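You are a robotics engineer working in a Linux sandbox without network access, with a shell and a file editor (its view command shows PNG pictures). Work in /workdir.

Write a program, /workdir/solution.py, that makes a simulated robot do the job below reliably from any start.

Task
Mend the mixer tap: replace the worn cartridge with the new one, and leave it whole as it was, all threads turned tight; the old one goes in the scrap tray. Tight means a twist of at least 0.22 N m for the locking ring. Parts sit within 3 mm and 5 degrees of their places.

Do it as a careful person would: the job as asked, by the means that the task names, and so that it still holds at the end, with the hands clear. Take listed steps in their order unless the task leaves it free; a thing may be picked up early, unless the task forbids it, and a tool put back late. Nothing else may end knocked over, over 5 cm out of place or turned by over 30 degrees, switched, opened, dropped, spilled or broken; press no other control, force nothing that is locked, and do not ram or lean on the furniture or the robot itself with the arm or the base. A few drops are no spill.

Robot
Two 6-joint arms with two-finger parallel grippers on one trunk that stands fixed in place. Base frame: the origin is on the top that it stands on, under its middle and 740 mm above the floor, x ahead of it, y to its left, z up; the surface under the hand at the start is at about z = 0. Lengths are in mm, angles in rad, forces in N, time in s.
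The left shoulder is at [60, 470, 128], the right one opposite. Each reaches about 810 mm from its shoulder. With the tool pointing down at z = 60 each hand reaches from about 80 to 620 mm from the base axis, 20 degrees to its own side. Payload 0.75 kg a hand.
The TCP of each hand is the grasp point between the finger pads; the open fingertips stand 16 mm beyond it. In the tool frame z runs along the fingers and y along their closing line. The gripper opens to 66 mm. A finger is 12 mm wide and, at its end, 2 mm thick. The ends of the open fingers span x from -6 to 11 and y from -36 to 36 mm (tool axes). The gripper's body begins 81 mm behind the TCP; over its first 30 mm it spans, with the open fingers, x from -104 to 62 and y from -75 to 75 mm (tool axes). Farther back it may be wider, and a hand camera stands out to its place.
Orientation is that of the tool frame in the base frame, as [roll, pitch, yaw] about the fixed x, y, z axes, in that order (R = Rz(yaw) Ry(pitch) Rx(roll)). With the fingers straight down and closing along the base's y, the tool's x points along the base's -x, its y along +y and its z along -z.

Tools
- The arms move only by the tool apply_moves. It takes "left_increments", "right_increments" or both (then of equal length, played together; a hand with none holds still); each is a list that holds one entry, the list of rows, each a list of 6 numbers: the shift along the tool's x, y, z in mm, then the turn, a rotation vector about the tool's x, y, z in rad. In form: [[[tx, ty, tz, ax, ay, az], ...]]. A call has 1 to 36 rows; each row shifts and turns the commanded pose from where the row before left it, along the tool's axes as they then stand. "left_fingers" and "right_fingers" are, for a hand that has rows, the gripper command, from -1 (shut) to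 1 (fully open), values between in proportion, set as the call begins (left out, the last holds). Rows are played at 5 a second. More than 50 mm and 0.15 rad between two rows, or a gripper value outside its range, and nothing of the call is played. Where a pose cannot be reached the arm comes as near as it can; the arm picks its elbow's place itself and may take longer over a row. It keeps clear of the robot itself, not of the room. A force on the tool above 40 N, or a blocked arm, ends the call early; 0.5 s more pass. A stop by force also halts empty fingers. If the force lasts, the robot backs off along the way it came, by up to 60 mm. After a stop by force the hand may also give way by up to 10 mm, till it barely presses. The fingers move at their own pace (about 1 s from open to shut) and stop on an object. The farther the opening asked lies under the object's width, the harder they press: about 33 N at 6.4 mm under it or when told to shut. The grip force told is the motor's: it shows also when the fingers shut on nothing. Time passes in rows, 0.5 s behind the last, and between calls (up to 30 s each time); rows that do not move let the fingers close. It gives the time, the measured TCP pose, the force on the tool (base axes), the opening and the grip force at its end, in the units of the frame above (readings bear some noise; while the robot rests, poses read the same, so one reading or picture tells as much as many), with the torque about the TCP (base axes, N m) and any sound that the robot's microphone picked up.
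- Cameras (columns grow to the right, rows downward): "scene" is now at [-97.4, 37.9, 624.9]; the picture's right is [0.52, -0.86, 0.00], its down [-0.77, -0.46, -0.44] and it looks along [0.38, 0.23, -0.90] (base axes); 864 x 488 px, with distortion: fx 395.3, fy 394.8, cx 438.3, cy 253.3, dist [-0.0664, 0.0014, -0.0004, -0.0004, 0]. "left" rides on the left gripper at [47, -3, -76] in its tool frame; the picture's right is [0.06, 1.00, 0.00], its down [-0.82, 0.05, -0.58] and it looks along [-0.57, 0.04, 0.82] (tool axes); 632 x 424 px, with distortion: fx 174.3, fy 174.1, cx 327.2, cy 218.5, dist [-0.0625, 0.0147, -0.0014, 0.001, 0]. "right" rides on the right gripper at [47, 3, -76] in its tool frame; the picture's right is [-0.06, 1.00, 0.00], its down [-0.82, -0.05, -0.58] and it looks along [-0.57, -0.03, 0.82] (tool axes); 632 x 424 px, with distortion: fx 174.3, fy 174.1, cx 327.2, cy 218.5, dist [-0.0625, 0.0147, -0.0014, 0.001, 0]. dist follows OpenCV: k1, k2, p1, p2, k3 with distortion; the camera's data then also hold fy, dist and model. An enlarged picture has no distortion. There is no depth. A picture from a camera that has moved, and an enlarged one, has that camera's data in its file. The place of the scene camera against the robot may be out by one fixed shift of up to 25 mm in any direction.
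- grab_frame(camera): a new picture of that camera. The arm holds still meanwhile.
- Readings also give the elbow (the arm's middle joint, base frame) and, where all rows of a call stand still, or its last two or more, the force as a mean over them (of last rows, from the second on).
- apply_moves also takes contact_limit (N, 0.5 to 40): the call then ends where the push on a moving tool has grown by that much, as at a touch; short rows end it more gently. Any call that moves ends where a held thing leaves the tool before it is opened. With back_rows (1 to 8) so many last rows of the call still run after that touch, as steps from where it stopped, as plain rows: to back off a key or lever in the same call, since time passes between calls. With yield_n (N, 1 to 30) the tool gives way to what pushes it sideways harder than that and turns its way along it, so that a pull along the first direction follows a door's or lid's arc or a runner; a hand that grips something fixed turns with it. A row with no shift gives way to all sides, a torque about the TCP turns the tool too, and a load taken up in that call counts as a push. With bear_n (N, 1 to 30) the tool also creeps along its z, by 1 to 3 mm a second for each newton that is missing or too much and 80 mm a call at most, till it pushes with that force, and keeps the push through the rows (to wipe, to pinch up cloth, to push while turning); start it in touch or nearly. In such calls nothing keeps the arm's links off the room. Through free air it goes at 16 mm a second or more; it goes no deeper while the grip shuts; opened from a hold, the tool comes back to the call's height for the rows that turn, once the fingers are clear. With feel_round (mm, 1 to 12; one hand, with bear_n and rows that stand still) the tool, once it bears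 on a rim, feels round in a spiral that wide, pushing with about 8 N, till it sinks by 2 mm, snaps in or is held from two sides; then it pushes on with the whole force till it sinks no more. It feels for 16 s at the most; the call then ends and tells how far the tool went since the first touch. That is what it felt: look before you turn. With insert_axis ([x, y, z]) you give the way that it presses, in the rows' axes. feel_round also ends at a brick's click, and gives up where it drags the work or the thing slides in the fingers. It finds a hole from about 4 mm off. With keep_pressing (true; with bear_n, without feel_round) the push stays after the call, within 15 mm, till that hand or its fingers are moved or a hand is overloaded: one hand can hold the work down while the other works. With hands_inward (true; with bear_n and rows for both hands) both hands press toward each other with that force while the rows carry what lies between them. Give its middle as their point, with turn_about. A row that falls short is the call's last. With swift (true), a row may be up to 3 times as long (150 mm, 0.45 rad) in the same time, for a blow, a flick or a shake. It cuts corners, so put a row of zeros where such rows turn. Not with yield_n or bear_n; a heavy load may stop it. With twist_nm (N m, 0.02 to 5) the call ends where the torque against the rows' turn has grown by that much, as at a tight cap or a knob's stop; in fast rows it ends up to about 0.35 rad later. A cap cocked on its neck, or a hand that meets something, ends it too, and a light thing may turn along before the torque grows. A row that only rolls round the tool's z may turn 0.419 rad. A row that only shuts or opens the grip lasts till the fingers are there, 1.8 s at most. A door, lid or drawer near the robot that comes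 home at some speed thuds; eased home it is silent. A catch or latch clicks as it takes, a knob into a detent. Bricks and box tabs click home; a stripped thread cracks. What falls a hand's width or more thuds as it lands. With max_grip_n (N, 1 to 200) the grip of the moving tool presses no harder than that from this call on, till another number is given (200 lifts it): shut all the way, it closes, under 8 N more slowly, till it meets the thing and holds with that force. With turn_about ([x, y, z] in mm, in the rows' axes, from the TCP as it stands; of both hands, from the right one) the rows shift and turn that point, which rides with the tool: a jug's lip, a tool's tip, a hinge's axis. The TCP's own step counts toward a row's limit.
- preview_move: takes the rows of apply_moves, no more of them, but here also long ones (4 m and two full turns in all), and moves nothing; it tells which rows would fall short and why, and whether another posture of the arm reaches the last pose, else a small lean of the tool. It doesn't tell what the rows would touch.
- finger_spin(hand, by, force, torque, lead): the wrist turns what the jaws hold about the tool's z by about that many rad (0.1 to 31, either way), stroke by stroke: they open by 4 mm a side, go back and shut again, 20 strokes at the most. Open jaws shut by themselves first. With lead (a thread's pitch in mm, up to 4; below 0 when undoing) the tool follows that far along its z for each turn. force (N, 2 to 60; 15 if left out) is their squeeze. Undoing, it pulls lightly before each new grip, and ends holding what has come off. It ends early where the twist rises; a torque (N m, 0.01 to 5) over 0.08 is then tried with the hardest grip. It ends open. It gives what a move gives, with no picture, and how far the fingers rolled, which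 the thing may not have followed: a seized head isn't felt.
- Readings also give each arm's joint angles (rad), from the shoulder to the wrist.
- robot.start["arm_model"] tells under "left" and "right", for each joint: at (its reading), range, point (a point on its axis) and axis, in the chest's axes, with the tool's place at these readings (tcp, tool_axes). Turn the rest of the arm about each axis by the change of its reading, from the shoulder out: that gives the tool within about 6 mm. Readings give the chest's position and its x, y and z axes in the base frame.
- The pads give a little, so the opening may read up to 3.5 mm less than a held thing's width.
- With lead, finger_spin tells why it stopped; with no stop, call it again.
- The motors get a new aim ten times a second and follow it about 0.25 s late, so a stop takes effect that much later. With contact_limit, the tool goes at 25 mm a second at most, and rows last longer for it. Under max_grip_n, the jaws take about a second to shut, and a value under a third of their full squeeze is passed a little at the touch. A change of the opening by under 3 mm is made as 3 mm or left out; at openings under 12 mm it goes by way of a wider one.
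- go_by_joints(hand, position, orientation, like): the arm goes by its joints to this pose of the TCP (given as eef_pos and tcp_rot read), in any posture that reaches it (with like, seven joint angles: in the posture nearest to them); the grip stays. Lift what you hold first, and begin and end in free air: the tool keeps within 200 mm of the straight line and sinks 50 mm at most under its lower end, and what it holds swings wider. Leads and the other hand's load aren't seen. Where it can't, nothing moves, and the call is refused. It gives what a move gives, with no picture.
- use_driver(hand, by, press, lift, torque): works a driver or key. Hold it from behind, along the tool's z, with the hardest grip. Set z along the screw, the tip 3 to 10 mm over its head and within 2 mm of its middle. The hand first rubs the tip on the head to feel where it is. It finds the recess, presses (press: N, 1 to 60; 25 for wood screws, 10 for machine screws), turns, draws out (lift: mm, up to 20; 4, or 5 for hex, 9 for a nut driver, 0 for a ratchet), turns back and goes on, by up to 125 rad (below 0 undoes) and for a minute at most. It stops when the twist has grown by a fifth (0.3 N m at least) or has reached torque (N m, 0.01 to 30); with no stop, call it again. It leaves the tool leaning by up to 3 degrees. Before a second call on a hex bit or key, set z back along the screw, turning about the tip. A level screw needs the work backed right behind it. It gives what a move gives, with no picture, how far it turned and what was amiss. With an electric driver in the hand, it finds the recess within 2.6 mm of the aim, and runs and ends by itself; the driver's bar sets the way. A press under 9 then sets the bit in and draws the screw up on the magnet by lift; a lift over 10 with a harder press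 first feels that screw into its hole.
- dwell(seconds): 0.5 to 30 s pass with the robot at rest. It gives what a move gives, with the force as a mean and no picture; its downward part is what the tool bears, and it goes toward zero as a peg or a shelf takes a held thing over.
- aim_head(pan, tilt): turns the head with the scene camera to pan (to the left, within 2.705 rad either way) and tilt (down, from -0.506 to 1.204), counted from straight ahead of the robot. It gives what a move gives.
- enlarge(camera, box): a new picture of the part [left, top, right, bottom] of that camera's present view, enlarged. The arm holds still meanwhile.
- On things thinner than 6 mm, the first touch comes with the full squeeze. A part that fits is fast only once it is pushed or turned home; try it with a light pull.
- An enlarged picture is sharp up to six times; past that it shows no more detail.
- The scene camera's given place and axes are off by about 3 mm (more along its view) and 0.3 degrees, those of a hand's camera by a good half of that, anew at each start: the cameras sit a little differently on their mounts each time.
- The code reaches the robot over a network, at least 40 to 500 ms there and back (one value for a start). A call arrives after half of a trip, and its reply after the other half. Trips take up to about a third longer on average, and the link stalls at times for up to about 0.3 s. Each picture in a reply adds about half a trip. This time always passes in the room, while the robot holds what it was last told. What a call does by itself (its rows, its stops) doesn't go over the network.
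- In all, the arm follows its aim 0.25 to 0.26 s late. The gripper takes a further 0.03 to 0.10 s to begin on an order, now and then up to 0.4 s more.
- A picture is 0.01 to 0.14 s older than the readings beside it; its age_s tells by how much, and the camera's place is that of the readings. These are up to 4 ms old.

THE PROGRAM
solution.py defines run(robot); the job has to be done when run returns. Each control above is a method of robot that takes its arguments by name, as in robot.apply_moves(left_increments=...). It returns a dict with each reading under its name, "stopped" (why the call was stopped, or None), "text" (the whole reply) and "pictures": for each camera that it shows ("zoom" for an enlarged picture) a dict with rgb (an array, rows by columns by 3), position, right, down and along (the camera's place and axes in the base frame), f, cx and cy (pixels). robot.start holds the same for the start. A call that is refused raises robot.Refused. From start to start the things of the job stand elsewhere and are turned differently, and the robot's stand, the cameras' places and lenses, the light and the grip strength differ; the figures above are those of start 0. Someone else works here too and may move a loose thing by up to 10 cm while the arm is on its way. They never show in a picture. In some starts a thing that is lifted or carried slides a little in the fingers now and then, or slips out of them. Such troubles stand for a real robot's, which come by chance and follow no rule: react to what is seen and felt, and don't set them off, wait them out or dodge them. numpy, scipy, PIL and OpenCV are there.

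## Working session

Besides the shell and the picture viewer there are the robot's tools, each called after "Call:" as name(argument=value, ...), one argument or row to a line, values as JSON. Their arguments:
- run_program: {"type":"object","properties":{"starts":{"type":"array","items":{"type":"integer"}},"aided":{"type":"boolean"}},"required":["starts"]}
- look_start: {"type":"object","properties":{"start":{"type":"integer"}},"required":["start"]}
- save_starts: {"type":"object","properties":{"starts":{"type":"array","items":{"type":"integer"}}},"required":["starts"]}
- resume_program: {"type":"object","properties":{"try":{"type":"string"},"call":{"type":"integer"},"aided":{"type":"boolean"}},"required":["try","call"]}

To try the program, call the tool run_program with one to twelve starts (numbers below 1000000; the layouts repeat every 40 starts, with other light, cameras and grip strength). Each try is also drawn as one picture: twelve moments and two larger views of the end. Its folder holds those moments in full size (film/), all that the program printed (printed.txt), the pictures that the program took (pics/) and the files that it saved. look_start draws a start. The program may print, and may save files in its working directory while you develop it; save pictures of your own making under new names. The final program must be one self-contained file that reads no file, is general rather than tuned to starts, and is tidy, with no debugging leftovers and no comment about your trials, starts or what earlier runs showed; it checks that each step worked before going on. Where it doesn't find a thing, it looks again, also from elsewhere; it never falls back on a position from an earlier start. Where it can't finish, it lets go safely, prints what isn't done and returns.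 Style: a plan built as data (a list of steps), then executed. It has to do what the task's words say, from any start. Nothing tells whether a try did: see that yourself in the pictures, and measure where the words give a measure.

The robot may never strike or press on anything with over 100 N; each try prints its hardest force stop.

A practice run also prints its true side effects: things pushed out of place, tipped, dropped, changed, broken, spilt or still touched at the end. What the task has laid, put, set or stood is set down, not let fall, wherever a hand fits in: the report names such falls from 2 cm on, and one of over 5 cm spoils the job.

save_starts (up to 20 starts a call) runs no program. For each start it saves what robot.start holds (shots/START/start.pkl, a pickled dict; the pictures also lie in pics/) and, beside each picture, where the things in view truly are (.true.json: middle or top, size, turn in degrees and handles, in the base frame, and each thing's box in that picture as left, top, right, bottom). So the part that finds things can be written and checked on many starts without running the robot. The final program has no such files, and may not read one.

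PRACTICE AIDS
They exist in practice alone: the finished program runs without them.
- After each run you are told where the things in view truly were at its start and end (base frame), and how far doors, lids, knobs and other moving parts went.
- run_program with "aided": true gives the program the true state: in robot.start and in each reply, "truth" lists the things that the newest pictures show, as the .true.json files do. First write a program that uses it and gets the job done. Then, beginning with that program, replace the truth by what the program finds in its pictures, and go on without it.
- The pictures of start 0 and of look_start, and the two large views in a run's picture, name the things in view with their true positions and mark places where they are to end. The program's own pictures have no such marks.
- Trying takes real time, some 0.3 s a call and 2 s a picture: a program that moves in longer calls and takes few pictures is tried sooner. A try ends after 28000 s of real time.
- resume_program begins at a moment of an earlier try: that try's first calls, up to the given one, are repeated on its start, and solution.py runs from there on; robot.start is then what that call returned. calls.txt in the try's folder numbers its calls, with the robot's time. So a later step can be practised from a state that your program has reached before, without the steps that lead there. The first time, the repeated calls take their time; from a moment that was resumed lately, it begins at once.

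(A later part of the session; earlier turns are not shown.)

```bash
cd /workdir && ls && wc -l src/* && cat build.sh && cat src/70_job*
```

```text
an1.py
an10.py
an11.py
an12.py
an13.py
an14.py
an15.py
an16.py
an17.py
an18.py
an19.py
an2.py
an20.py
an21.py
an22.py
an23.py
an24.py
an25.py
an26.py
an3.py
an4.py
an5.py
an6.py
an7.py
an8.py
an9.py
ba.py
ba2.py
base.py
build.sh
dev.py
dev_exp.py
dev_tail.py
dev_truth.py
ed.py
exp.py
g1.py
g2.py
g3.py
g4.py
lg.py
lib.py
model1.py
montage.py
off.py
pics
plot.py
rec.py
runs
sh1.py
shots
solution.py
src
src_v1
src_v2
start0
survey.py
v
   19 src/10_head.py
   77 src/20_poses.py
  348 src/30_hand.py
  185 src/40_view.py
   80 src/50_models.py
  133 src/55_calib.py
   91 src/57_parts.py
  170 src/58_match.py
   70 src/60_table.py
  545 src/70_job.py
   37 src/80_plan.py
 1755 total
#!/bin/bash
# build.sh [extra files...]: solution.py = src + extras
cd /workdir; cat src/[1-8]*.py "$@" > solution.py; python3 -m py_compile solution.py && rm -rf __pycache__; wc -l solution.py
# ---------------------------------------------------------------- the job

TRAVEL = 232.0                      # height of the tool between places
TILTS = [0.0, 0.17, -0.17, 0.34, -0.34, 0.5, -0.5]
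PITCH = 2.0 / (2 * np.pi)           # of the ring's thread, per rad
THREAD = 6.0                        # the ring's way from the start of the thread to its seat
STROKE = 2.7                        # the last joint turns this far to either side on the ring
TIGHT = 0.48                        # N m as read: 0.22, the wrist's own friction and a margin
HEAD_AIMS = [(0.1, 1.12), (0.6, 1.0), (-0.5, 1.0)]


class Job:
    def __init__(self, robot):
        self.head = Head(robot)
        self.hands = [Hand(robot, side) for side in ("left", "right")]
        self.hand = None            # the one that works at the tap
        self.tap = self.table = self.tray = None
        self.places = {}            # where the parts that are off the tap were last seen

    def seat(self, part):
        return raised(self.tap, part.seat)

    def other(self, hand):
        return self.hands[hand is self.hands[0]]

    # -- looking

    def spot(self, eye, part, near, reach):
        """The pose of a part that stands within reach of a place, as one camera sees it from where it is; or None."""
        rise, lean = (9, 0.01) if eye is self.hand else (24, 0.05)
        whole = eye.look() if reach > 150 else eye.look(part.bounds(near, reach))
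        for guess in Match(whole, part).candidates(near, reach, 3):
            pose = Match(eye.look(part.bounds(guess, 25)), part).standing(guess, 8, rise, lean)
            if pose is not None:
                return pose
        return None

    def lookouts(self, hand, part):
        """Poses of the hand from which a part may be seen, each with a place and a reach to search."""
        if part in self.places:
            near = self.places[part]
            for grip in islice(self.grips(hand, part, near), 1):
                yield backed(grip, TRAVEL - 20 - grip[2, 3]), at_height(near, 0), 125
        seen = self.spot(self.head, part, self.tap, 450)
        places = [pose[:3, 3] for pose in (seen, self.places.get(part)) if pose is not None]
        for place in places + [self.tap[:3, 3], *around(self.tap[:3, 3], 200)[::2]]:
            toward = place[:2] - hand.chain.shoulder
            nearest = hand.chain.shoulder + unit(toward) * np.clip(length(toward), 230, 520)
            for wrist in (np.pi - 0.3, 1, -1):
                tool = pointing_down([*nearest, TRAVEL], hand.yaw_for(nearest, wrist))
                if clearance(tool, 66, self.table.fixed) > 10 and length(nearest - POST) > 150:
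                    yield tool, upright([*place[:2], 0]), 220
        for wrist in (0, 2.1, -2.1):
            yield pointing_down([*self.tap[:2, 3], TRAVEL], hand.yaw_for(self.tap[:2, 3], wrist)), raised(self.tap, BLOCK_TOP), 90

    def search(self, hand, part):
        for tool, near, reach in self.lookouts(hand, part):
            hand.travel(tool, TRAVEL)
            pose = self.spot(hand, part, near, reach)
            if pose is not None:
                self.places[part] = pose if hand is self.hand or near[2, 3] > 0 else hand.level_by(pose)
                return
        raise Trouble("the %s is not to be found" % part.name)

    def see_on_tap(self, part, wrist=None):
        """The pose of a part on the tap in the frame of its seat, or None. With a wrist angle, the hand goes there first."""
        hand, seat = self.hand, self.seat(part)
        for change in (0, 1.0):
            if wrist is not None or change:
                wrist = hand.angles[5] if wrist is None else wrist
                tool = part.grip_at(seat, self.yaw_on_tap(wrist - change * np.sign(wrist + 0.01)))
                hand.travel(part.above(tool, 12), TRAVEL if length((hand.tool - seat)[:2, 3]) > 15 else 0)
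            pose = Match(hand.look(part.bounds(raised(seat, 8), 18)), part).standing(raised(seat, 9), 3, 15)
            if pose is not None:
                return inverse(seat) @ pose
        return None

    def is_on_tap(self, part):
        """Whether a part is on the tap. If it left the fingers there, this is looked at."""
        if part not in self.places:
            return True
        if self.hand.part is part or length((self.places[part] - self.tap)[:2, 3]) > 40:
            return False
        self.use(self.hand)
        self.hand.fingers(part.opening)
        self.hand.travel(pointing_down([*self.tap[:2, 3], TRAVEL + 5], self.hand.yaw_for(self.tap[:2, 3], 0)), TRAVEL)
        if self.see_on_tap(part) is None:
            return False
        del self.places[part]
        return True

    def is_seated(self, part, play):
        """Whether a part is seen on the tap, the right way round and no more than play over its seat."""
        seen = self.see_on_tap(part, None if length((self.hand.tool - self.tap)[:2, 3]) < 15 else 0)
        if seen is None:
            self.places[part] = self.tap
            return False
        return seen[2, 3] < play and abs(wrapped(yaw_of(seen), part.period)) < 0.065

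    def check_hold(self, hand):
        """Measure how the part lies in the fingers now. False if that cannot be seen."""
        part = hand.part
        for margin in (12, 30):
            pose = Match(hand.look(part.bounds(hand.tool @ hand.held, margin)), part).in_fingers(hand.tool, hand.held)
            if pose is not None:
                hand.held = inverse(hand.tool) @ pose
                return True
            if hand.fingers(0) < 4:
                raise Trouble("the %s slipped out" % part.name)
        return False

    def see_tray(self, eye):
        view = eye.look()
        if eye is not self.head and eye.part is not None:
            view.cover(eye.part.bounds(eye.tool @ eye.held, 4))
        tray = find_tray(view)
        self.tray = self.tray if tray is None else tray
        return tray is not None

    def search_tray(self):
        if self.see_tray(self.head):
            return True
        for aim in HEAD_AIMS[::-1]:
            self.head.aim(*aim)
            if self.see_tray(self.head):
                break
        self.head.aim(*HEAD_AIMS[0])
        return self.tray is not None

    # -- choosing

    def obstacles(self, but):
        loose = [balls_at(pose, part.balls) for part, pose in self.places.items() if part is not but]
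        return np.vstack([self.table.fixed, *loose])

    def grips(self, hand, part, pose):
        """The tool poses in which the hand can take a part from where it stands, the best first."""
        obstacles, found = self.obstacles(part), []
        obstacles = obstacles[(length(obstacles[:, :2] - pose[:2, 3]) < 260) & (obstacles[:, 2] > pose[2, 3] - 15)]
        obstacles = np.vstack([obstacles, [0, 0, -1e3, 0]])
        for tilt in TILTS:
            for yaw in part.grip_yaws:
                grip = part.grip_at(pose, yaw, tilt)
                gap = min(clearance(grip, part.opening, obstacles), 22,
                          10 + rod_clearance(placed(pose, [0, 0, 2 * part.radius]), -grip[:3, 2], part.radius, obstacles))
                wrist = wrapped(yaw_of(grip) - hand.yaw_for(grip[:2, 3], 0))
                if gap > 0 and abs(wrist) < 2.95:
                    found.append((gap - part.tilt_cost * abs(tilt) - abs(wrist) - 6 * part.blindness(yaw), grip))
        found.sort(key=lambda option: -option[0])
        return (grip for _, grip in found if hand.reaches(grip) and hand.reaches(backed(grip, 45)))

    def can_take(self, hand, part):
        return next(self.grips(hand, part, self.places[part]), None) is not None

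    def parking(self, part, hands):
        """Free places on the table that these hands reach, the best first."""
        self.table.update(self.head.look())
        places = self.table.plan.points[::4, ::4].reshape(-1, 3)
        room = np.minimum(self.table.room(places), cKDTree(self.obstacles(part)[:, :2]).query(places[:, :2])[0] - 25)
        score = np.minimum(room, 95) - 0.1 * length(places - self.tap[:3, 3]) - 0.3 * np.maximum(200 - length(places[:, :2] - POST), 0)
        for hand in hands:
            distance = length(places[:, :2] - hand.chain.shoulder)
            score -= 0.2 * np.maximum(distance - 430, 0) + 1e3 * ((distance < 220) | (distance > 560) | (room < 45))
        return (places[k] for k in np.argsort(-score)[:60] if score[k] > -500 and self.table.passable(places[k], self.tap[:3, 3]))

    def tray_places(self):
        """Places on the tray's floor, from its middle outward."""
        return placed(self.tray, sorted(([x, y, 0] for x in span(30, 15) for y in span(12, 12)), key=length))

    def in_tray(self, pose, margin):
        return bool(np.all(np.abs((inverse(self.tray) @ pose)[:2, 3]) < TRAY - margin))

    def stance(self, hand, part, held, places):
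        """The best pose for standing a part, held like this, at the first of these places that has room for it."""
        obstacles = self.obstacles(part)
        nearest = cKDTree(obstacles[:, :2])
        for place in places:
            found = []
            for wrist in np.arange(-2.4, 2.5, 0.4):
                pose = upright(place, hand.yaw_for(place, wrist) - yaw_of(inverse(held)))
                tool, own = pose @ inverse(held), balls_at(pose, part.balls)
                gap = min(clearance(tool, part.opening, obstacles), rod_clearance(place, [0, 0, 1], part.radius, obstacles) + 4, 40)
                if place[2] == 0:
                    gap = min(gap, (self.table.room(own) - own[:, 3]).min(), (nearest.query(own[:, :2])[0] - own[:, 3] - 25).min())
                if gap > 8 and hand.reaches(tool) and hand.reaches(raised(tool, 35)):
                    found.append((gap - 2 * abs(wrist - hand.angles[5]) - abs(wrist), pose))
            if found:
                return max(found, key=lambda option: option[0])[1]
        return None

    def yaw_on_tap(self, wrist):
        """The tool's yaw against the tap when the last joint stands at wrist."""
        return self.hand.yaw_for(self.tap[:2, 3], wrist) - yaw_of(self.tap)

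    # -- handling

    def withdraw(self, hand):
        if length((hand.home - hand.tool)[:3, 3]) > 60:
            hand.travel(hand.home, TRAVEL + 10)

    def use(self, hand):
        """Get a hand ready for work, with the other one out of its way."""
        self.withdraw(self.other(hand))
        if not hand.measured:
            Calibration(hand).add_fingers(hand.look(finger_edges(hand.width)[0]))

    def grasp(self, hand, part, pose, grip):
        """From just above a part at a pose, go down to a grip and shut the fingers."""
        hand.settle(part.above(grip, 8), 0.8)
        if hand.lower(grip, 4, slanting=True):
            if hand.tool[2, 3] > grip[2, 3] + 5:
                raise Trouble("the fingers met something at the %s" % part.name)
            grip = at_height(grip, hand.tool[2, 3] + 2)
        for too_low in (0, 2.5, 5):
            hand.settle(backed(grip, too_low), along=1.2)
            if hand.fingers(0) < part.width + 8:
                break
            hand.fingers(part.opening)
        if abs(hand.width - part.width) > 3:
            raise Trouble("the fingers missed the %s" % part.name)
        hand.held = inverse(hand.tool) @ pose

    def let_go(self, hand, part):
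        hand.fingers(part.opening)
        hand.part = None
        hand.move(part.above(hand.tool, 12), 6)

    def carry(self, hand, pose):
        """Take the carried part to a pose, and see there how it lies in the fingers."""
        hand.travel(pose @ inverse(hand.held), TRAVEL + max(0, hand.held[2, 3] - 62))
        return self.check_hold(hand)

    def set_down(self, hand, pose):
        """Stand the carried part, which hangs over a pose, there."""
        part = hand.part
        hand.move(raised(pose, 12) @ inverse(hand.held), 6)
        hand.settle(raised(pose, 10) @ inverse(hand.held), 1.5, 3)
        if not hand.lower(raised(pose, -12) @ inverse(hand.held), 2) or (hand.tool @ hand.held)[2, 3] > pose[2, 3] + 8:
            raise Trouble("the %s did not come down on its foot" % part.name)
        hand.press(0)
        self.places[part] = upright([*(hand.tool @ hand.held)[:2, 3], pose[2, 3]], yaw_of(hand.tool @ hand.held))
        self.let_go(hand, part)

    def put_aside(self, hand, hands):
        pose = self.stance(hand, hand.part, hand.held, self.parking(hand.part, hands))
        if pose is None:
            raise Trouble("there is no room for the %s" % hand.part.name)
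        self.carry(hand, raised(pose, 30))
        self.set_down(hand, pose)

    def pick(self, hand, part):
        """Find a part and lift it. False if it has to be looked for again or stands out of this hand's reach."""
        self.use(hand)
        hand.fingers(part.opening)
        self.search(hand, part)
        pose = self.places[part]
        grip = next(self.grips(hand, part, pose), None)
        if grip is None:
            return False
        high = backed(grip, TRAVEL - 20 - grip[2, 3])
        hand.travel(high, 0 if length((high - hand.tool)[:2, 3]) < 20 else TRAVEL)
        hand.move(part.above(grip, 16))
        seen = Match(hand.look(part.bounds(pose, 18)), part).standing(pose, 9, 6, 0.01 if hand is self.hand else 0.03)
        if seen is None:
            hand.move(high)
            return False
        self.places[part] = seen
        turn = wrapped(yaw_of(seen) - yaw_of(pose)) if part is LEVER else 0
        self.grasp(hand, part, seen, upright(seen[:3, 3], turn) @ frame(-pose[:3, 3]) @ grip)
        hand.part = part
        hand.move(backed(hand.tool, 8), 3)
        hand.move(backed(hand.tool, 30 if abs(grip[2, 2]) > 0.995 else 110))
        self.check_hold(hand)
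        return True

    def fetch(self, hand, part):
        """Get a part into this hand from wherever it is, by way of the other hand if need be."""
        other = self.other(hand)
        for _ in range(8):
            if hand.part is part:
                return
            if other.part is part:
                self.put_aside(other, self.hands)
            elif self.is_on_tap(part):
                self.take_off(part)
            elif not self.can_take(hand, part) and self.can_take(other, part):
                self.pick(other, part)
            else:
                self.pick(hand, part)
        raise Trouble("the %s cannot be picked up" % part.name)

    def grip_on_tap(self, part, wrist):
        """Take hold of a part on the tap, with the last joint as near to wrist as may be. Gives its height over its seat."""
        hand = self.hand
        self.use(hand)
        hand.fingers(part.opening)

        def wrist_for(yaw):
            """The wrist angle that suits the part when it is turned by yaw."""
            return wrist + wrapped(yaw - self.yaw_on_tap(wrist), min(part.period, np.pi))

        seen = self.see_on_tap(part, wrist_for(0))
        if seen is None:
            raise Trouble("the %s is not to be seen on the tap" % part.name)
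        pose = self.seat(part) @ upright([0, 0, seen[2, 3]], yaw_of(seen))
        grip = part.grip_at(at_height(self.tap, pose[2, 3]), self.yaw_on_tap(wrist_for(yaw_of(seen))))
        if length(difference(part.above(grip, 12), hand.tool)[3:]) > 0.1:
            hand.travel(part.above(grip, 12), 0)
        self.grasp(hand, part, pose, grip)
        return seen[2, 3]

    def take_new_hold(self, wrist, rise):
        """Open, swing the last joint round and take hold of the ring, which stands that far over its seat, again."""
        hand, pose = self.hand, raised(self.seat(RING), rise)
        hand.press(0)
        hand.fingers(RING.opening)
        hand.roll(hand.angles[5] - wrist, pace=0.41)
        hand.settle(RING.grip_at(pose, self.yaw_on_tap(wrist)), 1.0, 2.0)
        if abs(hand.fingers(0) - RING.width) > 3:
            raise Trouble("the fingers missed the locking ring")
        hand.held = inverse(hand.tool) @ pose

    def pull_loose(self, part):
        hand = self.hand
        self.grip_on_tap(part, 0)
        level = hand.tool[2, 3]
        for force in np.arange(1, 30, 1.5):
            hand.press(-force)
            if hand.tool[2, 3] > level + 2.5:
                return
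        raise Trouble("the %s does not come off" % part.name)

    def unscrew(self):
        hand = self.hand
        rise = self.grip_on_tap(RING, -STROKE)
        for _ in range(8):
            start = hand.angles[5]
            for _ in range(3):
                turn = min(STROKE - hand.angles[5], 2 * STROKE / 3)
                hand.roll(-turn, 0, -PITCH * turn)
            rise = min(rise + PITCH * (hand.angles[5] - start), THREAD)
            if rise > THREAD - 0.6:
                level = hand.tool[2, 3]
                hand.move(raised(hand.tool, 8), 3)
                if hand.tool[2, 3] > level + 4.5:
                    return
            self.take_new_hold(-STROKE, rise)
        raise Trouble("the locking ring does not come off")

    def take_off(self, part):
        """Loosen a part and lift it clear of the tap."""
        hand = self.hand
        if part is RING:
            self.unscrew()
        else:
            self.pull_loose(part)
        hand.part, self.places[part] = part, self.tap
        clear = upright([*self.tap[:2, 3], part.seat + part.clear], yaw_of(hand.tool @ hand.held))
        if not any(hand.move(clear @ inverse(hand.held), 3) or hand.width < 4 for _ in range(3)):
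            raise Trouble("the %s is stuck on the tap" % part.name)
        self.check_hold(hand)

    def bring_over(self, part, gap):
        """Fetch a part and hold it exactly that far above its seat. Gives the tool's pose for the seated part."""
        hand = self.hand
        self.fetch(hand, part)
        if part is RING:
            yaws = [self.yaw_on_tap(STROKE) - yaw_of(inverse(hand.held))] if hand.held[2, 2] < -0.992 else []
        else:
            yaws = np.arange(0, 6, part.period)
        seats = [self.seat(part) @ upright([0, 0, 0], yaw) for yaw in yaws]
        seats = [seat for seat in seats if all(hand.reaches(raised(seat, z) @ inverse(hand.held)) for z in (0, gap))]
        if not seats:
            raise Trouble("the %s cannot be brought to its seat in this grip" % part.name)
        seat = min(seats, key=lambda seat: abs(hand.true.solve(seat @ inverse(hand.held))[5]))
        if not self.carry(hand, raised(seat, gap + 6)):
            raise Trouble("it cannot be seen how the %s lies in the fingers" % part.name)
        hand.settle(raised(seat, gap) @ inverse(hand.held), 0.4)
        return seat @ inverse(hand.held)

    def push(self, most):
        """Push harder and harder. True as soon as the part is heard to snap in."""
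        hand, snapped = self.hand, False
        for force in np.arange(3, most + 1, 2):
            hand.press(force)
            snapped = "snap" in hand.heard
            if snapped:
                break
        hand.press(0)
        return snapped

    def leave_on_tap(self, part, play):
        self.places.pop(part, None)
        self.let_go(self.hand, part)
        if not self.is_seated(part, play):
            raise Trouble("the %s does not sit right" % part.name)

    def tighten(self, rise):
        """Turn the ring, which stands that far over its seat, down till the twist is there."""
        hand, turned = self.hand, 0.0
        for _ in range(150):
            if -hand.twist > TIGHT:
                return hand.press(0)
            left = rise / PITCH - turned
            if hand.angles[5] < 0.1 - STROKE or length((hand.tool - self.tap)[:2, 3]) > 3.5:
                self.take_new_hold(STROKE, max(left, 0) * PITCH)
            before = hand.angles[5]
            if -hand.twist < 0.2:
                turn = min(np.clip(left - 1.8, 0.15, 0.9), before + STROKE, 0.04 + max(turned, 0))
                hand.roll(turn, 3, PITCH * turn, twist_nm=0.6)
            else:
                hand.roll(0.02)
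            turned += before - hand.angles[5]
        raise Trouble("the locking ring does not get tight")

    def free_hands(self):
        """After trouble: put down what is carried, open the fingers and lift the hands."""
        for hand in self.hands:
            if hand.part is not None and hand.fingers(0) < 4:
                self.places[hand.part], hand.part = upright([*hand.tool[:2, 3], 0]), None
            if hand.part is not None:
                hand.move(backed(hand.tool, np.clip(TRAVEL - 15 - hand.tool[2, 3], 0, 60)), 4)
                self.put_aside(hand, [hand])
            if hand.tool[2, 3] < TRAVEL - 30:
                hand.press(0)
                hand.fingers(min(hand.width + 20, 66))
                hand.move(backed(hand.tool, TRAVEL - 20 - hand.tool[2, 3]), 8)

    # -- the steps of the plan

    def find_tap(self):
        for aim in HEAD_AIMS:
            self.tap = find_block(self.head.aim(*aim))
            if self.tap is not None:
                break
        else:
            raise Trouble("the tap is not in sight")
        hub = placed(self.tap, [0, 0, HUB_TOP])
        close = self.head.look(around(hub, 70))
        mark = find_mark(close, hub, 70)
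        if mark is not None:
            self.tap = at_height(mark_pose(close, mark, HUB_TOP), 0)
        able = [hand for hand in self.hands if hand.reaches(pointing_down(hub + [0, 0, 20], hand.yaw_for(hub, 0)))]
        if not able:
            raise Trouble("neither arm reaches the tap")
        goal = self.tray if self.search_tray() else self.tap
        self.hand = min(able, key=lambda hand: length(goal[:2, 3] - hand.chain.shoulder))

    def calibrate(self):
        hand, calibration, overview = self.hand, Calibration(self.hand), self.head.look()
        calibration.origin = self.tap
        self.withdraw(self.other(hand))
        for wrist, aside, height in [(0, 0, 255), (-2.1, 20, 236), (0, 20, 236), (2.1, 20, 236),
                                     (1, 0, 250), (-1, 10, 250), (2.8, 0, 240)]:
            middle = calibration.tap[:3, 3]
            yaw = hand.yaw_for(middle, wrist)
            hand.travel(pointing_down(middle + rotation([0, 0, yaw]) @ [-aside / 2, aside, height], yaw), height)
            if not calibration.fingers:
                calibration.add_fingers(hand.look(finger_edges(hand.width)[0]))
            calibration.add_tap(hand.look(np.vstack([around(middle + [0, 0, BLOCK_TOP], 105), around(middle + [0, 0, HUB_TOP], 30)])))
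            if calibration.agreeing() >= 4:
                break
        else:
            raise Trouble("the pictures of the tap do not agree")
        self.head.shift = calibration.tap[:3, 3] - self.tap[:3, 3]
        overview.pose = frame(self.head.shift) @ overview.pose
        self.tap = calibration.tap
        self.table = Table(overview, self.tap)

    def find_new(self):
        pose = self.spot(self.hand, NEW, self.tap, 260)
        if pose is None:
            self.search(self.hand, NEW)
        else:
            self.places[NEW] = pose

    def remove(self, part):
        if self.is_on_tap(part):
            self.take_off(part)
        elif self.hand.part is not part:
            self.search(self.hand, part)
        if self.hand.part is part:
            self.put_aside(self.hand, [self.hand])

    def scrap_worn(self):
        if not self.search_tray():
            raise Trouble("the scrap tray is not in sight")
        for _ in range(5):
            plain = inverse(WORN.grip_at(np.eye(4), 0))
            able = [hand for hand in (self.hand, self.other(self.hand)) if self.stance(hand, WORN, plain, self.tray_places()) is not None]
            if not able:
                raise Trouble("the scrap tray cannot be reached")
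            hand = able[0]
            self.fetch(hand, WORN)
            pose = self.stance(hand, WORN, hand.held, self.tray_places())
            if pose is None:
                raise Trouble("the scrap tray cannot be reached in this grip")
            self.carry(hand, raised(pose, 45))
            if not self.see_tray(hand):
                hand.move(at_height(hand.tool, TRAVEL - 10))
                self.see_tray(hand) or self.search_tray()
            elif self.in_tray(pose, 32):
                self.set_down(hand, pose)
                self.see_tray(hand)
                if self.in_tray(self.places[WORN], 15):
                    return
        raise Trouble("the worn cartridge is not in the scrap tray")

    def fit_new(self):
        hand = self.hand
        if self.is_on_tap(NEW) and self.is_seated(NEW, 4.5):
            return
        tool = self.bring_over(NEW, 38)
        hand.lower(raised(tool, 1), 2, 10)
        self.push(11)
        if hand.tool[2, 3] > tool[2, 3] + 3:
            raise Trouble("the new cartridge does not go in")
        self.leave_on_tap(NEW, 4.5)

    def fit_ring(self):
        hand = self.hand
        if self.is_on_tap(RING) and self.is_seated(RING, 1.5):
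            rise = self.grip_on_tap(RING, STROKE)
        else:
            tool, rise = self.bring_over(RING, 55), THREAD
            hand.lower(tool, 2.5, 6)
            if hand.tool[2, 3] > tool[2, 3] + THREAD + 4:
                raise Trouble("the locking ring does not go over the cartridge")
            hand.part = None
            del self.places[RING]
        self.tighten(rise)
        self.leave_on_tap(RING, 1.5)

    def fit_lever(self):
        tool = self.bring_over(LEVER, 30)
        self.hand.lower(raised(tool, 2), 2.5, 10)
        if not self.push(33):
            raise Trouble("the lever does not snap on")
        self.leave_on_tap(LEVER, 2)

    def finish(self):
        for hand in self.hands:
            self.withdraw(hand)
```

```bash
cd /workdir && cat src/10_head* src/20_poses* src/30_hand* src/80_plan* dev_tail.py
```

```text
"""Replace the worn cartridge of a mixer tap.

Lengths are in mm, angles in rad, forces in N. Poses are 4 x 4 matrices in the base frame.
The frame of a part has its origin in the middle of its foot and z up along its axis.
"""
import copy
from itertools import islice

import cv2
import numpy as np
from scipy.ndimage import gaussian_filter, gaussian_filter1d, map_coordinates
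from scipy.spatial import cKDTree
from scipy.spatial.transform import Rotation


class Trouble(Exception):
    """A step cannot go on as planned."""


# ---------------------------------------------------------------- poses

def rotation(vector):
    return cv2.Rodrigues(np.array(vector, float))[0]


def rotation_vector(matrix):
    return cv2.Rodrigues(np.ascontiguousarray(matrix[:3, :3]))[0].ravel()


def frame(position, axes=np.eye(3)):
    pose = np.eye(4)
    pose[:3, :3], pose[:3, 3] = axes, position
    return pose


def upright(position, yaw=0.0):
    return frame(position, rotation([0, 0, yaw]))


def pointing_down(position, yaw):
    """Tool pose with the fingers straight down and the hand camera on the side of yaw."""
    return upright(position, yaw) @ np.diag([1.0, -1.0, -1.0, 1.0])


def raised(pose, height):
    return frame([0, 0, height]) @ pose


def at_height(pose, height):
    return raised(pose, height - pose[2, 3])


def backed(tool, distance):
    """A tool pose drawn back along the fingers."""
    return tool @ frame([0, 0, -distance])


def around(point, reach):
    """Points on a level circle."""
    angles = np.linspace(0, 2 * np.pi, 12, endpoint=False)
    return np.asarray(point) + reach * np.column_stack([np.cos(angles), np.sin(angles), 0 * angles])


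def inverse(pose):
    return frame(-pose[:3, :3].T @ pose[:3, 3], pose[:3, :3].T)


def placed(pose, points):
    return np.asarray(points, float) @ pose[:3, :3].T + pose[:3, 3]


def each_placed(poses, points):
    return points @ poses[:, :3, :3].swapaxes(1, 2) + poses[:, None, :3, 3]


def difference(goal, pose):
    """Shift and turn, in base axes, that lead from pose to goal."""
    return np.r_[goal[:3, 3] - pose[:3, 3], rotation_vector(goal[:3, :3] @ pose[:3, :3].T)]


def yaw_of(pose):
    return np.arctan2(pose[1, 0], pose[0, 0])


def wrapped(angle, period=2 * np.pi):
    return (angle + period / 2) % period - period / 2


def length(vectors):
    return np.linalg.norm(vectors, axis=-1)


def unit(vectors):
    return vectors / np.maximum(length(vectors), 1e-9)[..., None]


# ---------------------------------------------------------------- arms

JOINTS = [0, 1, 3, 4, 5, 6]
STIFFNESS = np.array([90.0, 200, 220, 20, 37, 10])     # of the joints, in N m per rad
DRAG = 6.0                          # the push that the joints' friction feigns on the way down
FINGERTIP = 16.0
CAMERA_PLACE = {"left": [46.4, -2.8, -75.9], "right": [46.4, 2.8, -75.9]}
POST = np.zeros(2)                  # the foot of the head's post


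class Chain:
    """Kinematics of one arm."""

    def __init__(self, model, chest):
        self.rest = np.array(model["at"])[JOINTS]
        self.points = np.array(model["point"])[JOINTS] + chest
        self.axes = unit(np.array(model["axis"])[JOINTS])
        self.low, self.high = np.array(model["range"])[JOINTS].T
        self.low[2] += 0.25             # nearly stretched, the arm falls short of its aims
        self.high[4] -= 0.05
        left, _, right = np.linalg.svd(np.array(model["tool_axes"]).T)
        self.tool = frame(np.array(model["tcp"]) + chest, left @ right)
        self.shoulder = self.points[0, :2]

    def corrected(self, offsets, lift):
        """The same arm with its joints beyond their readings by offsets, and standing higher by lift."""
        chain = copy.copy(self)
        chain.rest, chain.points, chain.tool = self.rest - offsets, self.points + [0, 0, lift], raised(self.tool, lift)
        return chain

    def forward(self, angles, with_jacobian=False):
        pose, axes, points = np.eye(4), [], []
        for axis, point, angle in zip(self.axes, self.points, angles - self.rest):
            axes.append(pose[:3, :3] @ axis)
            points.append(placed(pose, point))
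            turn = rotation(axis * angle)
            pose = pose @ frame(point - turn @ point, turn)
        pose = pose @ self.tool
        if not with_jacobian:
            return pose
        return pose, np.hstack([np.cross(axes, pose[:3, 3] - points), axes]).T

    def solve(self, goal, angles=None):
        """Joint angles for a pose, near the given ones or elbow up; None if there are none."""
        fresh = angles is None
        if fresh:
            x, y = goal[:2, 3] - self.shoulder
            angles = np.array([np.arctan2(y, x) * self.axes[0, 2], 0, 1.6, 0, 1.54, 0])
            angles[5] = wrapped(yaw_of(goal) - yaw_of(self.forward(angles)))
        for _ in range(40):
            pose, jacobian = self.forward(angles, True)
            error = difference(goal, pose)
            if length(error[:3]) < 0.01 and length(error[3:]) < 1e-4:
                return np.r_[angles[:5], wrapped(angles[5])] if fresh else angles
            step = np.linalg.lstsq(jacobian, error, rcond=None)[0]
            angles = angles + step / max(1.0, np.abs(step).max() / 0.3)
        return None

    def allows(self, angles, margin=0.02):
        return angles is not None and bool(np.all((angles > self.low + margin) & (angles < self.high - margin)))


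class Eye:
    """One of the robot's cameras."""

    def __init__(self, robot, side):
        self.robot, self.side = robot, side
        self.wood = None                # the table top's colour in this camera

    def look(self, points=None):
        """A new picture; enlarged around the points if there are any."""
        if points is None:
            view = self.view_of(self.robot.grab_frame(camera=self.side)["pictures"][self.side])
            self.wood = view.table_colour() if self.wood is None else self.wood
        else:
            if self.wood is None:
                self.look()
            box = View(self.robot.start["pictures"][self.side], self.camera).box_round(points)
            view = self.view_of(self.robot.enlarge(camera=self.side, box=box)["pictures"]["zoom"])
        view.colours = Colours(view.rgb, self.wood)
        return view


class Head(Eye):
    """The scene camera."""

    def __init__(self, robot):
        super().__init__(robot, "scene")
        self.shift = np.zeros(3)        # of its true place from the stated one
        self.stated = stated_pose(robot.start["pictures"]["scene"])

    @property
    def camera(self):
        return frame(self.shift) @ self.stated

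    def view_of(self, picture):
        self.stated = stated_pose(picture)
        return View(picture, self.camera)

    def aim(self, pan, tilt):
        self.robot.aim_head(pan=pan, tilt=tilt)
        return self.look()


class Hand(Eye):
    """One arm with its gripper and camera. It corrects for the joints' zero errors and friction."""

    def __init__(self, robot, side):
        super().__init__(robot, side)
        self.chain = Chain(robot.start["arm_model"][side], np.array(robot.start["chest position"]))
        self.true = self.chain          # where the readings really put the tool
        self.bias = np.zeros(6)         # learnt part of the lead that the command needs
        self._read(robot.start)
        self.command = self.reading
        camera = stated_pose(robot.start["pictures"][side])
        self.stated_mount = frame(CAMERA_PLACE[side], self.reading[:3, :3].T @ camera[:3, :3])
        self.stated_error = frame(camera[:3, 3] - placed(self.reading, CAMERA_PLACE[side]))
        self.mount = self.stated_mount  # the camera in the tool frame
        self.measured = False           # whether the mount has been fitted to pictures
        self.home = pointing_down([300, 0.93 * self.chain.shoulder[1], 326], np.pi)
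        self.part = self.held = None    # what it carries, and its pose in the tool frame

    # -- state

    def _read(self, reply):
        roll, pitch, yaw = reply[self.side + "_tcp_rot"]
        axes = rotation([0, 0, yaw]) @ rotation([0, pitch, 0]) @ rotation([roll, 0, 0])
        self.reading = frame(reply[self.side + "_eef_pos"], axes)
        angles = np.array(reply[self.side + "_joint angles"])[JOINTS]
        exact = self.chain.solve(self.reading, angles)
        self.angles = angles if exact is None else exact
        self.force = np.array(reply.get(self.side + "_mean force", reply[self.side + "_force"]))
        self.twist = float(np.array(reply[self.side + "_torque"]) @ axes[:, 2])
        self.width = reply[self.side + "_gripper_width"]
        text = reply.get("text", "")
        self.stopped = reply.get("stopped") or ("out of reach" if "hand out of reach" in text else None)
        self.heard = "".join(line for line in text.splitlines() if line.startswith("heard:"))

    @property
    def tool(self):
        return self.true.forward(self.angles)

    def reaches(self, goal, margin=0.04):
        return self.chain.allows(self.true.solve(goal), margin)

    def yaw_for(self, place, wrist):
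        """The yaw that the tool has over a place when its last joint stands at wrist."""
        x, y = np.asarray(place)[:2] - self.chain.shoulder
        return np.arctan2(y, x) + np.pi + wrist + (self.chain.rest - self.true.rest)[5]

    # -- pictures

    @property
    def camera(self):
        return self.tool @ self.mount

    def view_of(self, picture):
        angles = self.chain.solve(inverse(self.stated_error) @ stated_pose(picture) @ inverse(self.stated_mount), self.angles)
        view = View(picture, None)
        view.angles = self.angles if angles is None else angles
        view.pose = self.true.forward(view.angles) @ self.mount
        view.covered = finger_mask(view, self)
        return view

    def level_by(self, seen):
        """Correct the zero errors of the wrist by a thing on the table that was seen at this pose."""
        tool, jacobian = self.true.forward(self.angles, True)
        offsets = np.linalg.solve(jacobian[3:5, 3:5], np.cross(seen[:3, 2], [0, 0, 1])[:2])
        turned = self.true.corrected(np.r_[0, 0, 0, offsets, 0], 0)
        seen = turned.forward(self.angles) @ inverse(tool) @ seen
        self.true = turned.corrected(np.zeros(6), -seen[2, 3])
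        return at_height(seen, 0)

    # -- moves

    def _rows(self, commands):
        rows, last = [], self.command
        for command in commands:
            step = inverse(last) @ command
            turn = rotation_vector(step)
            parts = int(max(length(step[:3, 3]) / 49, length(turn) / 0.148)) + 1
            for part in range(parts):
                shift = rotation(-turn * part / parts) @ step[:3, 3] / parts
                rows.append(np.r_[shift, turn / parts].tolist())
            last = command
        return rows

    def _play(self, rows, **options):
        for first in range(0, len(rows), 36):
            batch = rows[first:first + 36]
            self._read(self.robot.apply_moves(**{self.side + "_increments": [batch]}, **options))
            if self.stopped:
                self.command = self.reading
                return False
            for row in batch:
                self.command = self.command @ frame(row[:3], rotation(row[3:]))
        return True

    def _lead(self, directions, angles):
        """How far the command must run ahead of joints that move in these directions."""
        load = 0.035 * (length(self.chain.forward(angles)[:2, 3] - self.chain.shoulder) - 250)
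        friction = np.array([2.5, 11.5 + load, 8, 2, 3.5, 2.5])
        return self.bias + (directions * friction - [0, 6.5 + load, 0, 0, 0, 0]) / 1000

    def _commands(self, path):
        steps = np.diff([self.angles, *path], axis=0)
        return [self.chain.forward(angles + self._lead(np.tanh(step / 0.002), angles))
                for angles, step in zip(path, steps)]

    def follow(self, path):
        """Go through a list of joint angles. False if the move was stopped."""
        before = path[-2] if len(path) > 1 else self.angles
        if not self._play(self._rows(self._commands(path))):
            return False
        self._learn(np.where(np.abs(path[-1] - before) > 0.004, np.sign(path[-1] - before), 0), 0.4)
        return True

    def _lag(self):
        aim = self.chain.solve(self.command, self.angles)
        return self._lead(np.zeros(6), self.angles) if aim is None else aim - self.angles

    def _learn(self, directions, gain):
        surprise = np.clip(self._lag() - self._lead(directions, self.angles), -0.01, 0.01)
        self.bias = self.bias + gain * np.abs(directions) * surprise

    def _posture(self, pose, wrist=None, near=None):
        """Joint angles for a pose, with the last one set if it is given. Far out the tool leans as much as it has to."""
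        outward = unit(np.r_[pose[:2, 3] - self.chain.shoulder, 0])
        for lean in np.arange(0, 0.6, 0.015):
            angles = self.true.solve(frame(pose[:3, 3], rotation(np.cross(outward, [0, 0, lean])) @ pose[:3, :3]), near)
            if angles is not None and self.chain.allows(np.r_[angles[:5], 0], 0.04):
                return angles if wrist is None else np.r_[angles[:5], wrist]
        raise Trouble("the %s arm cannot reach there" % self.side)

    def move(self, goal, step=15):
        """Go straight to a nearby pose. False if the move was stopped."""
        start, path = self.tool, [self.angles]
        change = difference(goal, start)
        count = int(max(length(change[:3]) / step, length(change[3:]) / 0.12)) + 1
        for share in np.arange(1, count + 1) / count:
            pose = frame(start[:3, 3] + share * change[:3], rotation(share * change[3:]) @ start[:3, :3])
            path.append(self._posture(pose, near=path[-1]))
        return self.follow(path[1:])

    def route(self, goal, height, berth):
        """Joint angles for going up to height, across round the camera post, and down to the goal."""
        start, final = self.tool, self.true.solve(goal)
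        if not self.chain.allows(final, 0.04):
            final = self._posture(goal, np.clip(wrapped(yaw_of(goal) - self.yaw_for(goal[:2, 3], 0)), -3, 3))
        here, there = start[:2, 3], goal[:2, 3]
        first, last = max(height, start[2, 3]), max(height, goal[2, 3])
        path = [self._posture(at_height(start, z), self.angles[5]) for z in spaced(start[2, 3], first, 30)]
        count = int(max(length(there - here) / 30, abs(last - first) / 30, abs(final[5] - self.angles[5]) / 0.135)) + 1
        for share in np.arange(0, count + 1) / count:
            place = here + (there - here) * share
            for centre, room in ((POST, berth), (self.chain.shoulder, 220)):
                ends = min(length(here - centre) + 450 * share, length(there - centre) + 450 * (1 - share), room)
                place = centre + unit(place - centre) * max(length(place - centre), ends)
            pose = frame(np.r_[place, first + (last - first) * share], goal[:3, :3])
            path.append(self._posture(pose, self.angles[5] + (final[5] - self.angles[5]) * share))
        path += [self._posture(at_height(goal, z), final[5]) for z in [last, *spaced(last, goal[2, 3], 25)][:-1]]
        return path + [final]

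    def travel(self, goal, height):
        for berth in (170, 230):
            path = self.route(goal, height, berth)
            if min(length(self.chain.forward(angles)[:2, 3] - POST) for angles in path) > 200:
                break
            rows = self._rows(self._commands(path)[1::len(path) // 30 + 1])[:36]
            if "every row is in reach" in self.robot.preview_move(**{self.side + "_increments": [rows]})["text"]:
                break
        if not self.follow(path):
            raise Trouble("the %s arm was stopped on its way (%s)" % (self.side, self.stopped))

    def _change_to(self, pose):
        """The change of the joint angles that leads to a pose close by."""
        error = difference(pose, self.tool)
        if length(error[:3]) > 35 or length(error[3:]) > 0.35:
            raise Trouble("the %s hand is not where it should be" % self.side)
        return self._posture(pose, near=self.angles) - self.angles

    def nudge(self, change, learn=True):
        """Ask the joints for one small change, each from the edge of its friction."""
        directions = np.sign(change) * (np.abs(change) > np.array([0.8, 1.2, 1.2, 1.2, 1.2, 3]) / 1000)
        lag, lead, before = self._lag(), self._lead(directions, self.angles), self.angles
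        lead = np.where((directions == 0) | (directions * (lag - lead) > 0), lag, lead)
        free = self._play(self._rows([self.chain.forward(before + np.abs(directions) * change + lead)]))
        if free and learn:
            self._learn(directions * ((self.angles - before) * directions > 0.0015), 0.6)
        return free

    def settle(self, goal, across=0.5, along=1.5, tries=8):
        """Bring the fingertips, or the foot of what they carry, exactly to a nearby pose of the tool.

        The wrist, which moves more finely than the arm, takes up the last of the error.
        """
        tip = frame([0, 0, 8] if self.part is None else self.held[:3, 3])
        for _ in range(tries):
            pose, jacobian = self.true.forward(self.angles, True)
            jacobian[:3] += np.cross(jacobian[3:].T, pose[:3, :3] @ tip[:3, 3]).T
            error = difference(goal @ tip, pose @ tip)
            level = abs(error[2]) < along
            if level and length(error[:2]) < across and length(error[3:]) < 0.015 or self.force[2] > 19:
                break
            change = np.r_[0, 0, 0, np.linalg.solve(jacobian[[0, 1, 5], 3:], error[[0, 1, 5]])]
            if not level or length((error - jacobian @ change)[3:]) > 0.012:
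                change = self._change_to(goal)
            if not self.nudge(change):
                raise Trouble("the %s hand met something" % self.side)

    def lower(self, goal, step=2.5, push=7.0, slanting=False):
        """Go down to a pose in small steps, straight or along the fingers. True if the tool met that push on the way."""
        way = goal[:3, 2] / goal[2, 2] if slanting else np.array([0, 0, 1.0])
        for _ in range(int(max(0, self.tool[2, 3] - goal[2, 3]) / step) + 12):
            left = self.tool[2, 3] - goal[2, 3]
            if left < 0.7:
                return False
            change = self._change_to(frame(way * max(left - step, 0)) @ goal)
            if not self.nudge(change, learn=self.force[2] < DRAG + 3) or self.force[2] > DRAG + push:
                return True
        return True

    def _leaning(self, force):
        """The command under which the tool pushes straight down with this force."""
        change = -force * self.true.forward(self.angles, True)[1][2] * [0, 1, 1, 0, 0, 0] / STIFFNESS / 1000
        return self.chain.forward(self.angles + change + self._lead(np.sign(change), self.angles))

    def press(self, force):
        """Push down; below zero pull up; with zero stop pushing."""
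        return self._play(self._rows([self._leaning(force)]))

    def roll(self, angle, force=None, advance=0.0, pace=0.3, **options):
        """Turn about the tool's axis (clockwise from above), pushing with a force and going along the axis."""
        count = int(abs(angle) / pace) + 1
        rows = [] if force is None else self._rows([self._leaning(force)])
        return self._play(rows + [[0, 0, advance / count, 0, 0, angle / count]] * count, **options)

    def fingers(self, opening):
        self._play([[0.0] * 6], **{self.side + "_fingers": float(np.clip(opening / 33 - 1, -1, 1))})
        return self.width


def spaced(start, end, step):
    """Even steps from start, which is left out, to end."""
    count = int(np.ceil(abs(end - start) / step - 0.01))
    return list(np.linspace(start, end, count + 1)[1:])


PLAN = [
    ("find the tap", Job.find_tap),
    ("measure the arm against the tap", Job.calibrate),
    ("find the new cartridge", Job.find_new),
    ("pull the lever off and put it aside", Job.remove, LEVER),
    ("unscrew the locking ring and put it aside", Job.remove, RING),
    ("pull the worn cartridge out and put it in the scrap tray", Job.scrap_worn),
    ("put the new cartridge in", Job.fit_new),
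    ("screw the locking ring tight", Job.fit_ring),
    ("push the lever on", Job.fit_lever),
    ("take the hands away", Job.finish),
]
ATTEMPTS = 4


def attempt(robot, action, *arguments):
    """Do an action. False, with the reason printed, if it ran into trouble."""
    try:
        action(*arguments)
        return True
    except (Trouble, robot.Refused) as trouble:
        print("Trouble: %s." % trouble)
        return False


def run(robot):
    job = Job(robot)
    for number, (_, step, *arguments) in enumerate(PLAN):
        for _ in range(ATTEMPTS):
            if attempt(robot, step, job, *arguments):
                break
            attempt(robot, job.free_hands)
        else:
            attempt(robot, job.finish)
            print("Not done: %s." % "; ".join(name for name, *_ in PLAN[number:]))
            return
    print("The tap is mended.")


# ================= development harness (not part of the final program)
import pickle as _pickle, sys as _sys, time as _time, traceback as _tb
np.set_printoptions(precision=2, suppress=True, linewidth=200)
_log = open('log.txt', 'w'); _G = {'n': 0, 'truth': {}, 'clock': 0, 'views': [], 'job': None, 'matches': []}
def log(*a): print(*a, file=_log, flush=True)
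def _who(skip=2):
    names = []; f = _sys._getframe(skip)
    while f and f.f_code.co_name not in ('run', '_run', '<module>', 'attempt'):
        names.append(f.f_code.co_name); f = f.f_back
    return '/'.join(n for n in names[::-1] if not n.startswith('_') and not n.startswith('<'))
class _Rec:
    def __init__(s, robot):
        s._r = robot; s.start = robot.start; s.Refused = robot.Refused; s.f = open('rec.pkl', 'wb'); s.keep('start', {}, robot.start, '')
    def keep(s, name, kw, r, who):
        d = {k: v for k, v in r.items() if k != 'pictures'}
        d['pictures'] = {c: {k: v for k, v in p.items() if k != 'rgb'} for c, p in r.get('pictures', {}).items()}
        _pickle.dump((name, kw, d, who), s.f); s.f.flush(); _G['clock'] = r.get('clock', _G['clock']); _G['reply'] = r
        if r.get('truth') and name not in ('apply_moves',):
            tr = r['truth']; lists = [tr] if isinstance(tr, list) else [v['things'] if isinstance(v, dict) else v for v in tr.values()]
            for L in lists:
                for t in L:
                    if isinstance(t, dict) and 'centre' in t: _G['truth'][t['name']] = t
    def __getattr__(s, name):
        def call(**kw):
            r = getattr(s._r, name)(**kw); _G['n'] += 1; s.keep(name, kw, r, _who())
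            if name == 'preview_move' and 'every row is in reach' not in r['text']: log('   preview:', r['text'][:300])
            return r
        return call
_play0 = Hand._play
def _play(self, rows, **options):
    ok = _play0(self, rows, **options); t = self.tool; job = _G['job']; p = t[:3, 3]
    if job.tap is not None and length(p[:2] - job.tap[:2, 3]) < 40: p = placed(inverse(job.tap), p)
    log('%4d %6.1f %s %-44s p%7.1f%7.1f%7.1f tilt%4.1f q6%5.2f F%5.1f%5.1f%6.1f tw%5.2f w%5.1f %s %s' % (_G['n'], _G['clock'], self.side[0], _who()[-44:], *p, np.degrees(np.arccos(min(1, -t[2, 2]))), self.angles[5], *self.force, self.twist, self.width, self.stopped or '', self.heard[:90]))
    return ok
Hand._play = _play
_look0 = Eye.look
def _look(self, points=None):
    view = _look0(self, points); job = _G['job']; hand = self if isinstance(self, Hand) else None; view.n = _G['n']
    _G['views'].append(dict(n=_G['n'], who=_who(2), pose=view.pose, angles=view.angles, tool=hand and hand.tool, width=hand and hand.width, mount=hand and hand.mount, side=self.side, truth=dict(_G['truth']), tap=job.tap, wood=self.wood, places={p.name: v for p, v in job.places.items()}, held=hand and hand.held))
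    _pickle.dump(_G['views'], open('views.pkl', 'wb')); log('%4d        picture %s %s' % (_G['n'], self.side, _who(2)))
    return view
Eye.look = _look
def _wrap(name):
    f0 = getattr(Match, name)
    def _f(self, *a):
        t = _time.process_time(); self.share = 0; pose = f0(self, *a); guess = a[0] if name == 'standing' else a[0] @ a[1]
        _G['matches'].append(dict(n=self.view.n, kind=name, part=self.part.name, args=a, pose=pose, share=self.share, who=_who(2))); _pickle.dump(_G['matches'], open('matches.pkl', 'wb'))
        text = 'none'
        if pose is not None:
            d = inverse(guess) @ pose; text = 'at %s off %s turn %s' % (pose[:3, 3].round(1), d[:3, 3].round(1), np.degrees(rotation_vector(d)).round(1))
            if _who(2).endswith('on_tap'): d = inverse(_G['job'].seat(self.part)) @ pose; text = 'seat %s turn %s' % (d[:3, 3].round(1), np.degrees(rotation_vector(d)).round(1))
            if name == 'in_fingers': text += ' held %s' % (inverse(a[0]) @ pose)[:3, 3].round(1)
        log('%4d        MATCH %s %s share %.2f %s (%.1f s)' % (self.view.n, _who(2), self.part.name, self.share, text, _time.process_time() - t))
        return pose
    setattr(Match, name, _f)
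_wrap('standing'); _wrap('in_fingers')
_init0 = Job.__init__
def _init(self, robot): _G['job'] = self; _init0(self, robot)
Job.__init__ = _init
_ag0 = Calibration.agreeing
def _ag(c):
    a = _ag0(c)
    if len(c.sights) >= 4: log('CAL dq', np.degrees(c.values[:5]), 'mount', c.values[5:8], np.degrees(c.values[8:11]), 'lift %.1f' % c.values[14], 'tap', c.tap[:2, 3], '%.1f' % np.degrees(yaw_of(c.tap)), 'agree', a, len(c.sights))
    return a
Calibration.agreeing = _ag
_ref0 = Match.refine
def _ref(self, *a):
    pose, share = _ref0(self, *a); self.share = max(getattr(self, 'share', 0), share); return pose, share
Match.refine = _ref
_tray0 = Job.see_tray
def _tray(self, eye):
    ok = _tray0(self, eye); log('TRAY', eye.side, ok, None if self.tray is None else (self.tray[:2, 3], round(np.degrees(yaw_of(self.tray))))); return ok
Job.see_tray = _tray
_ti0 = Trouble.__init__
def _ti(self, *a): _ti0(self, *a); log('%4d        TROUBLE %s: %s' % (_G['n'], _who(2), a[0]))
Trouble.__init__ = _ti
_run0 = run
def run(robot):
    t = _time.time()
    try: _run0(_Rec(robot))
    except Exception: log(_tb.format_exc()); print(_tb.format_exc()[-600:])
    print('calls', _G['n'], 'clock', _G['clock'], 'real %.0f' % (_time.time() - t))
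```

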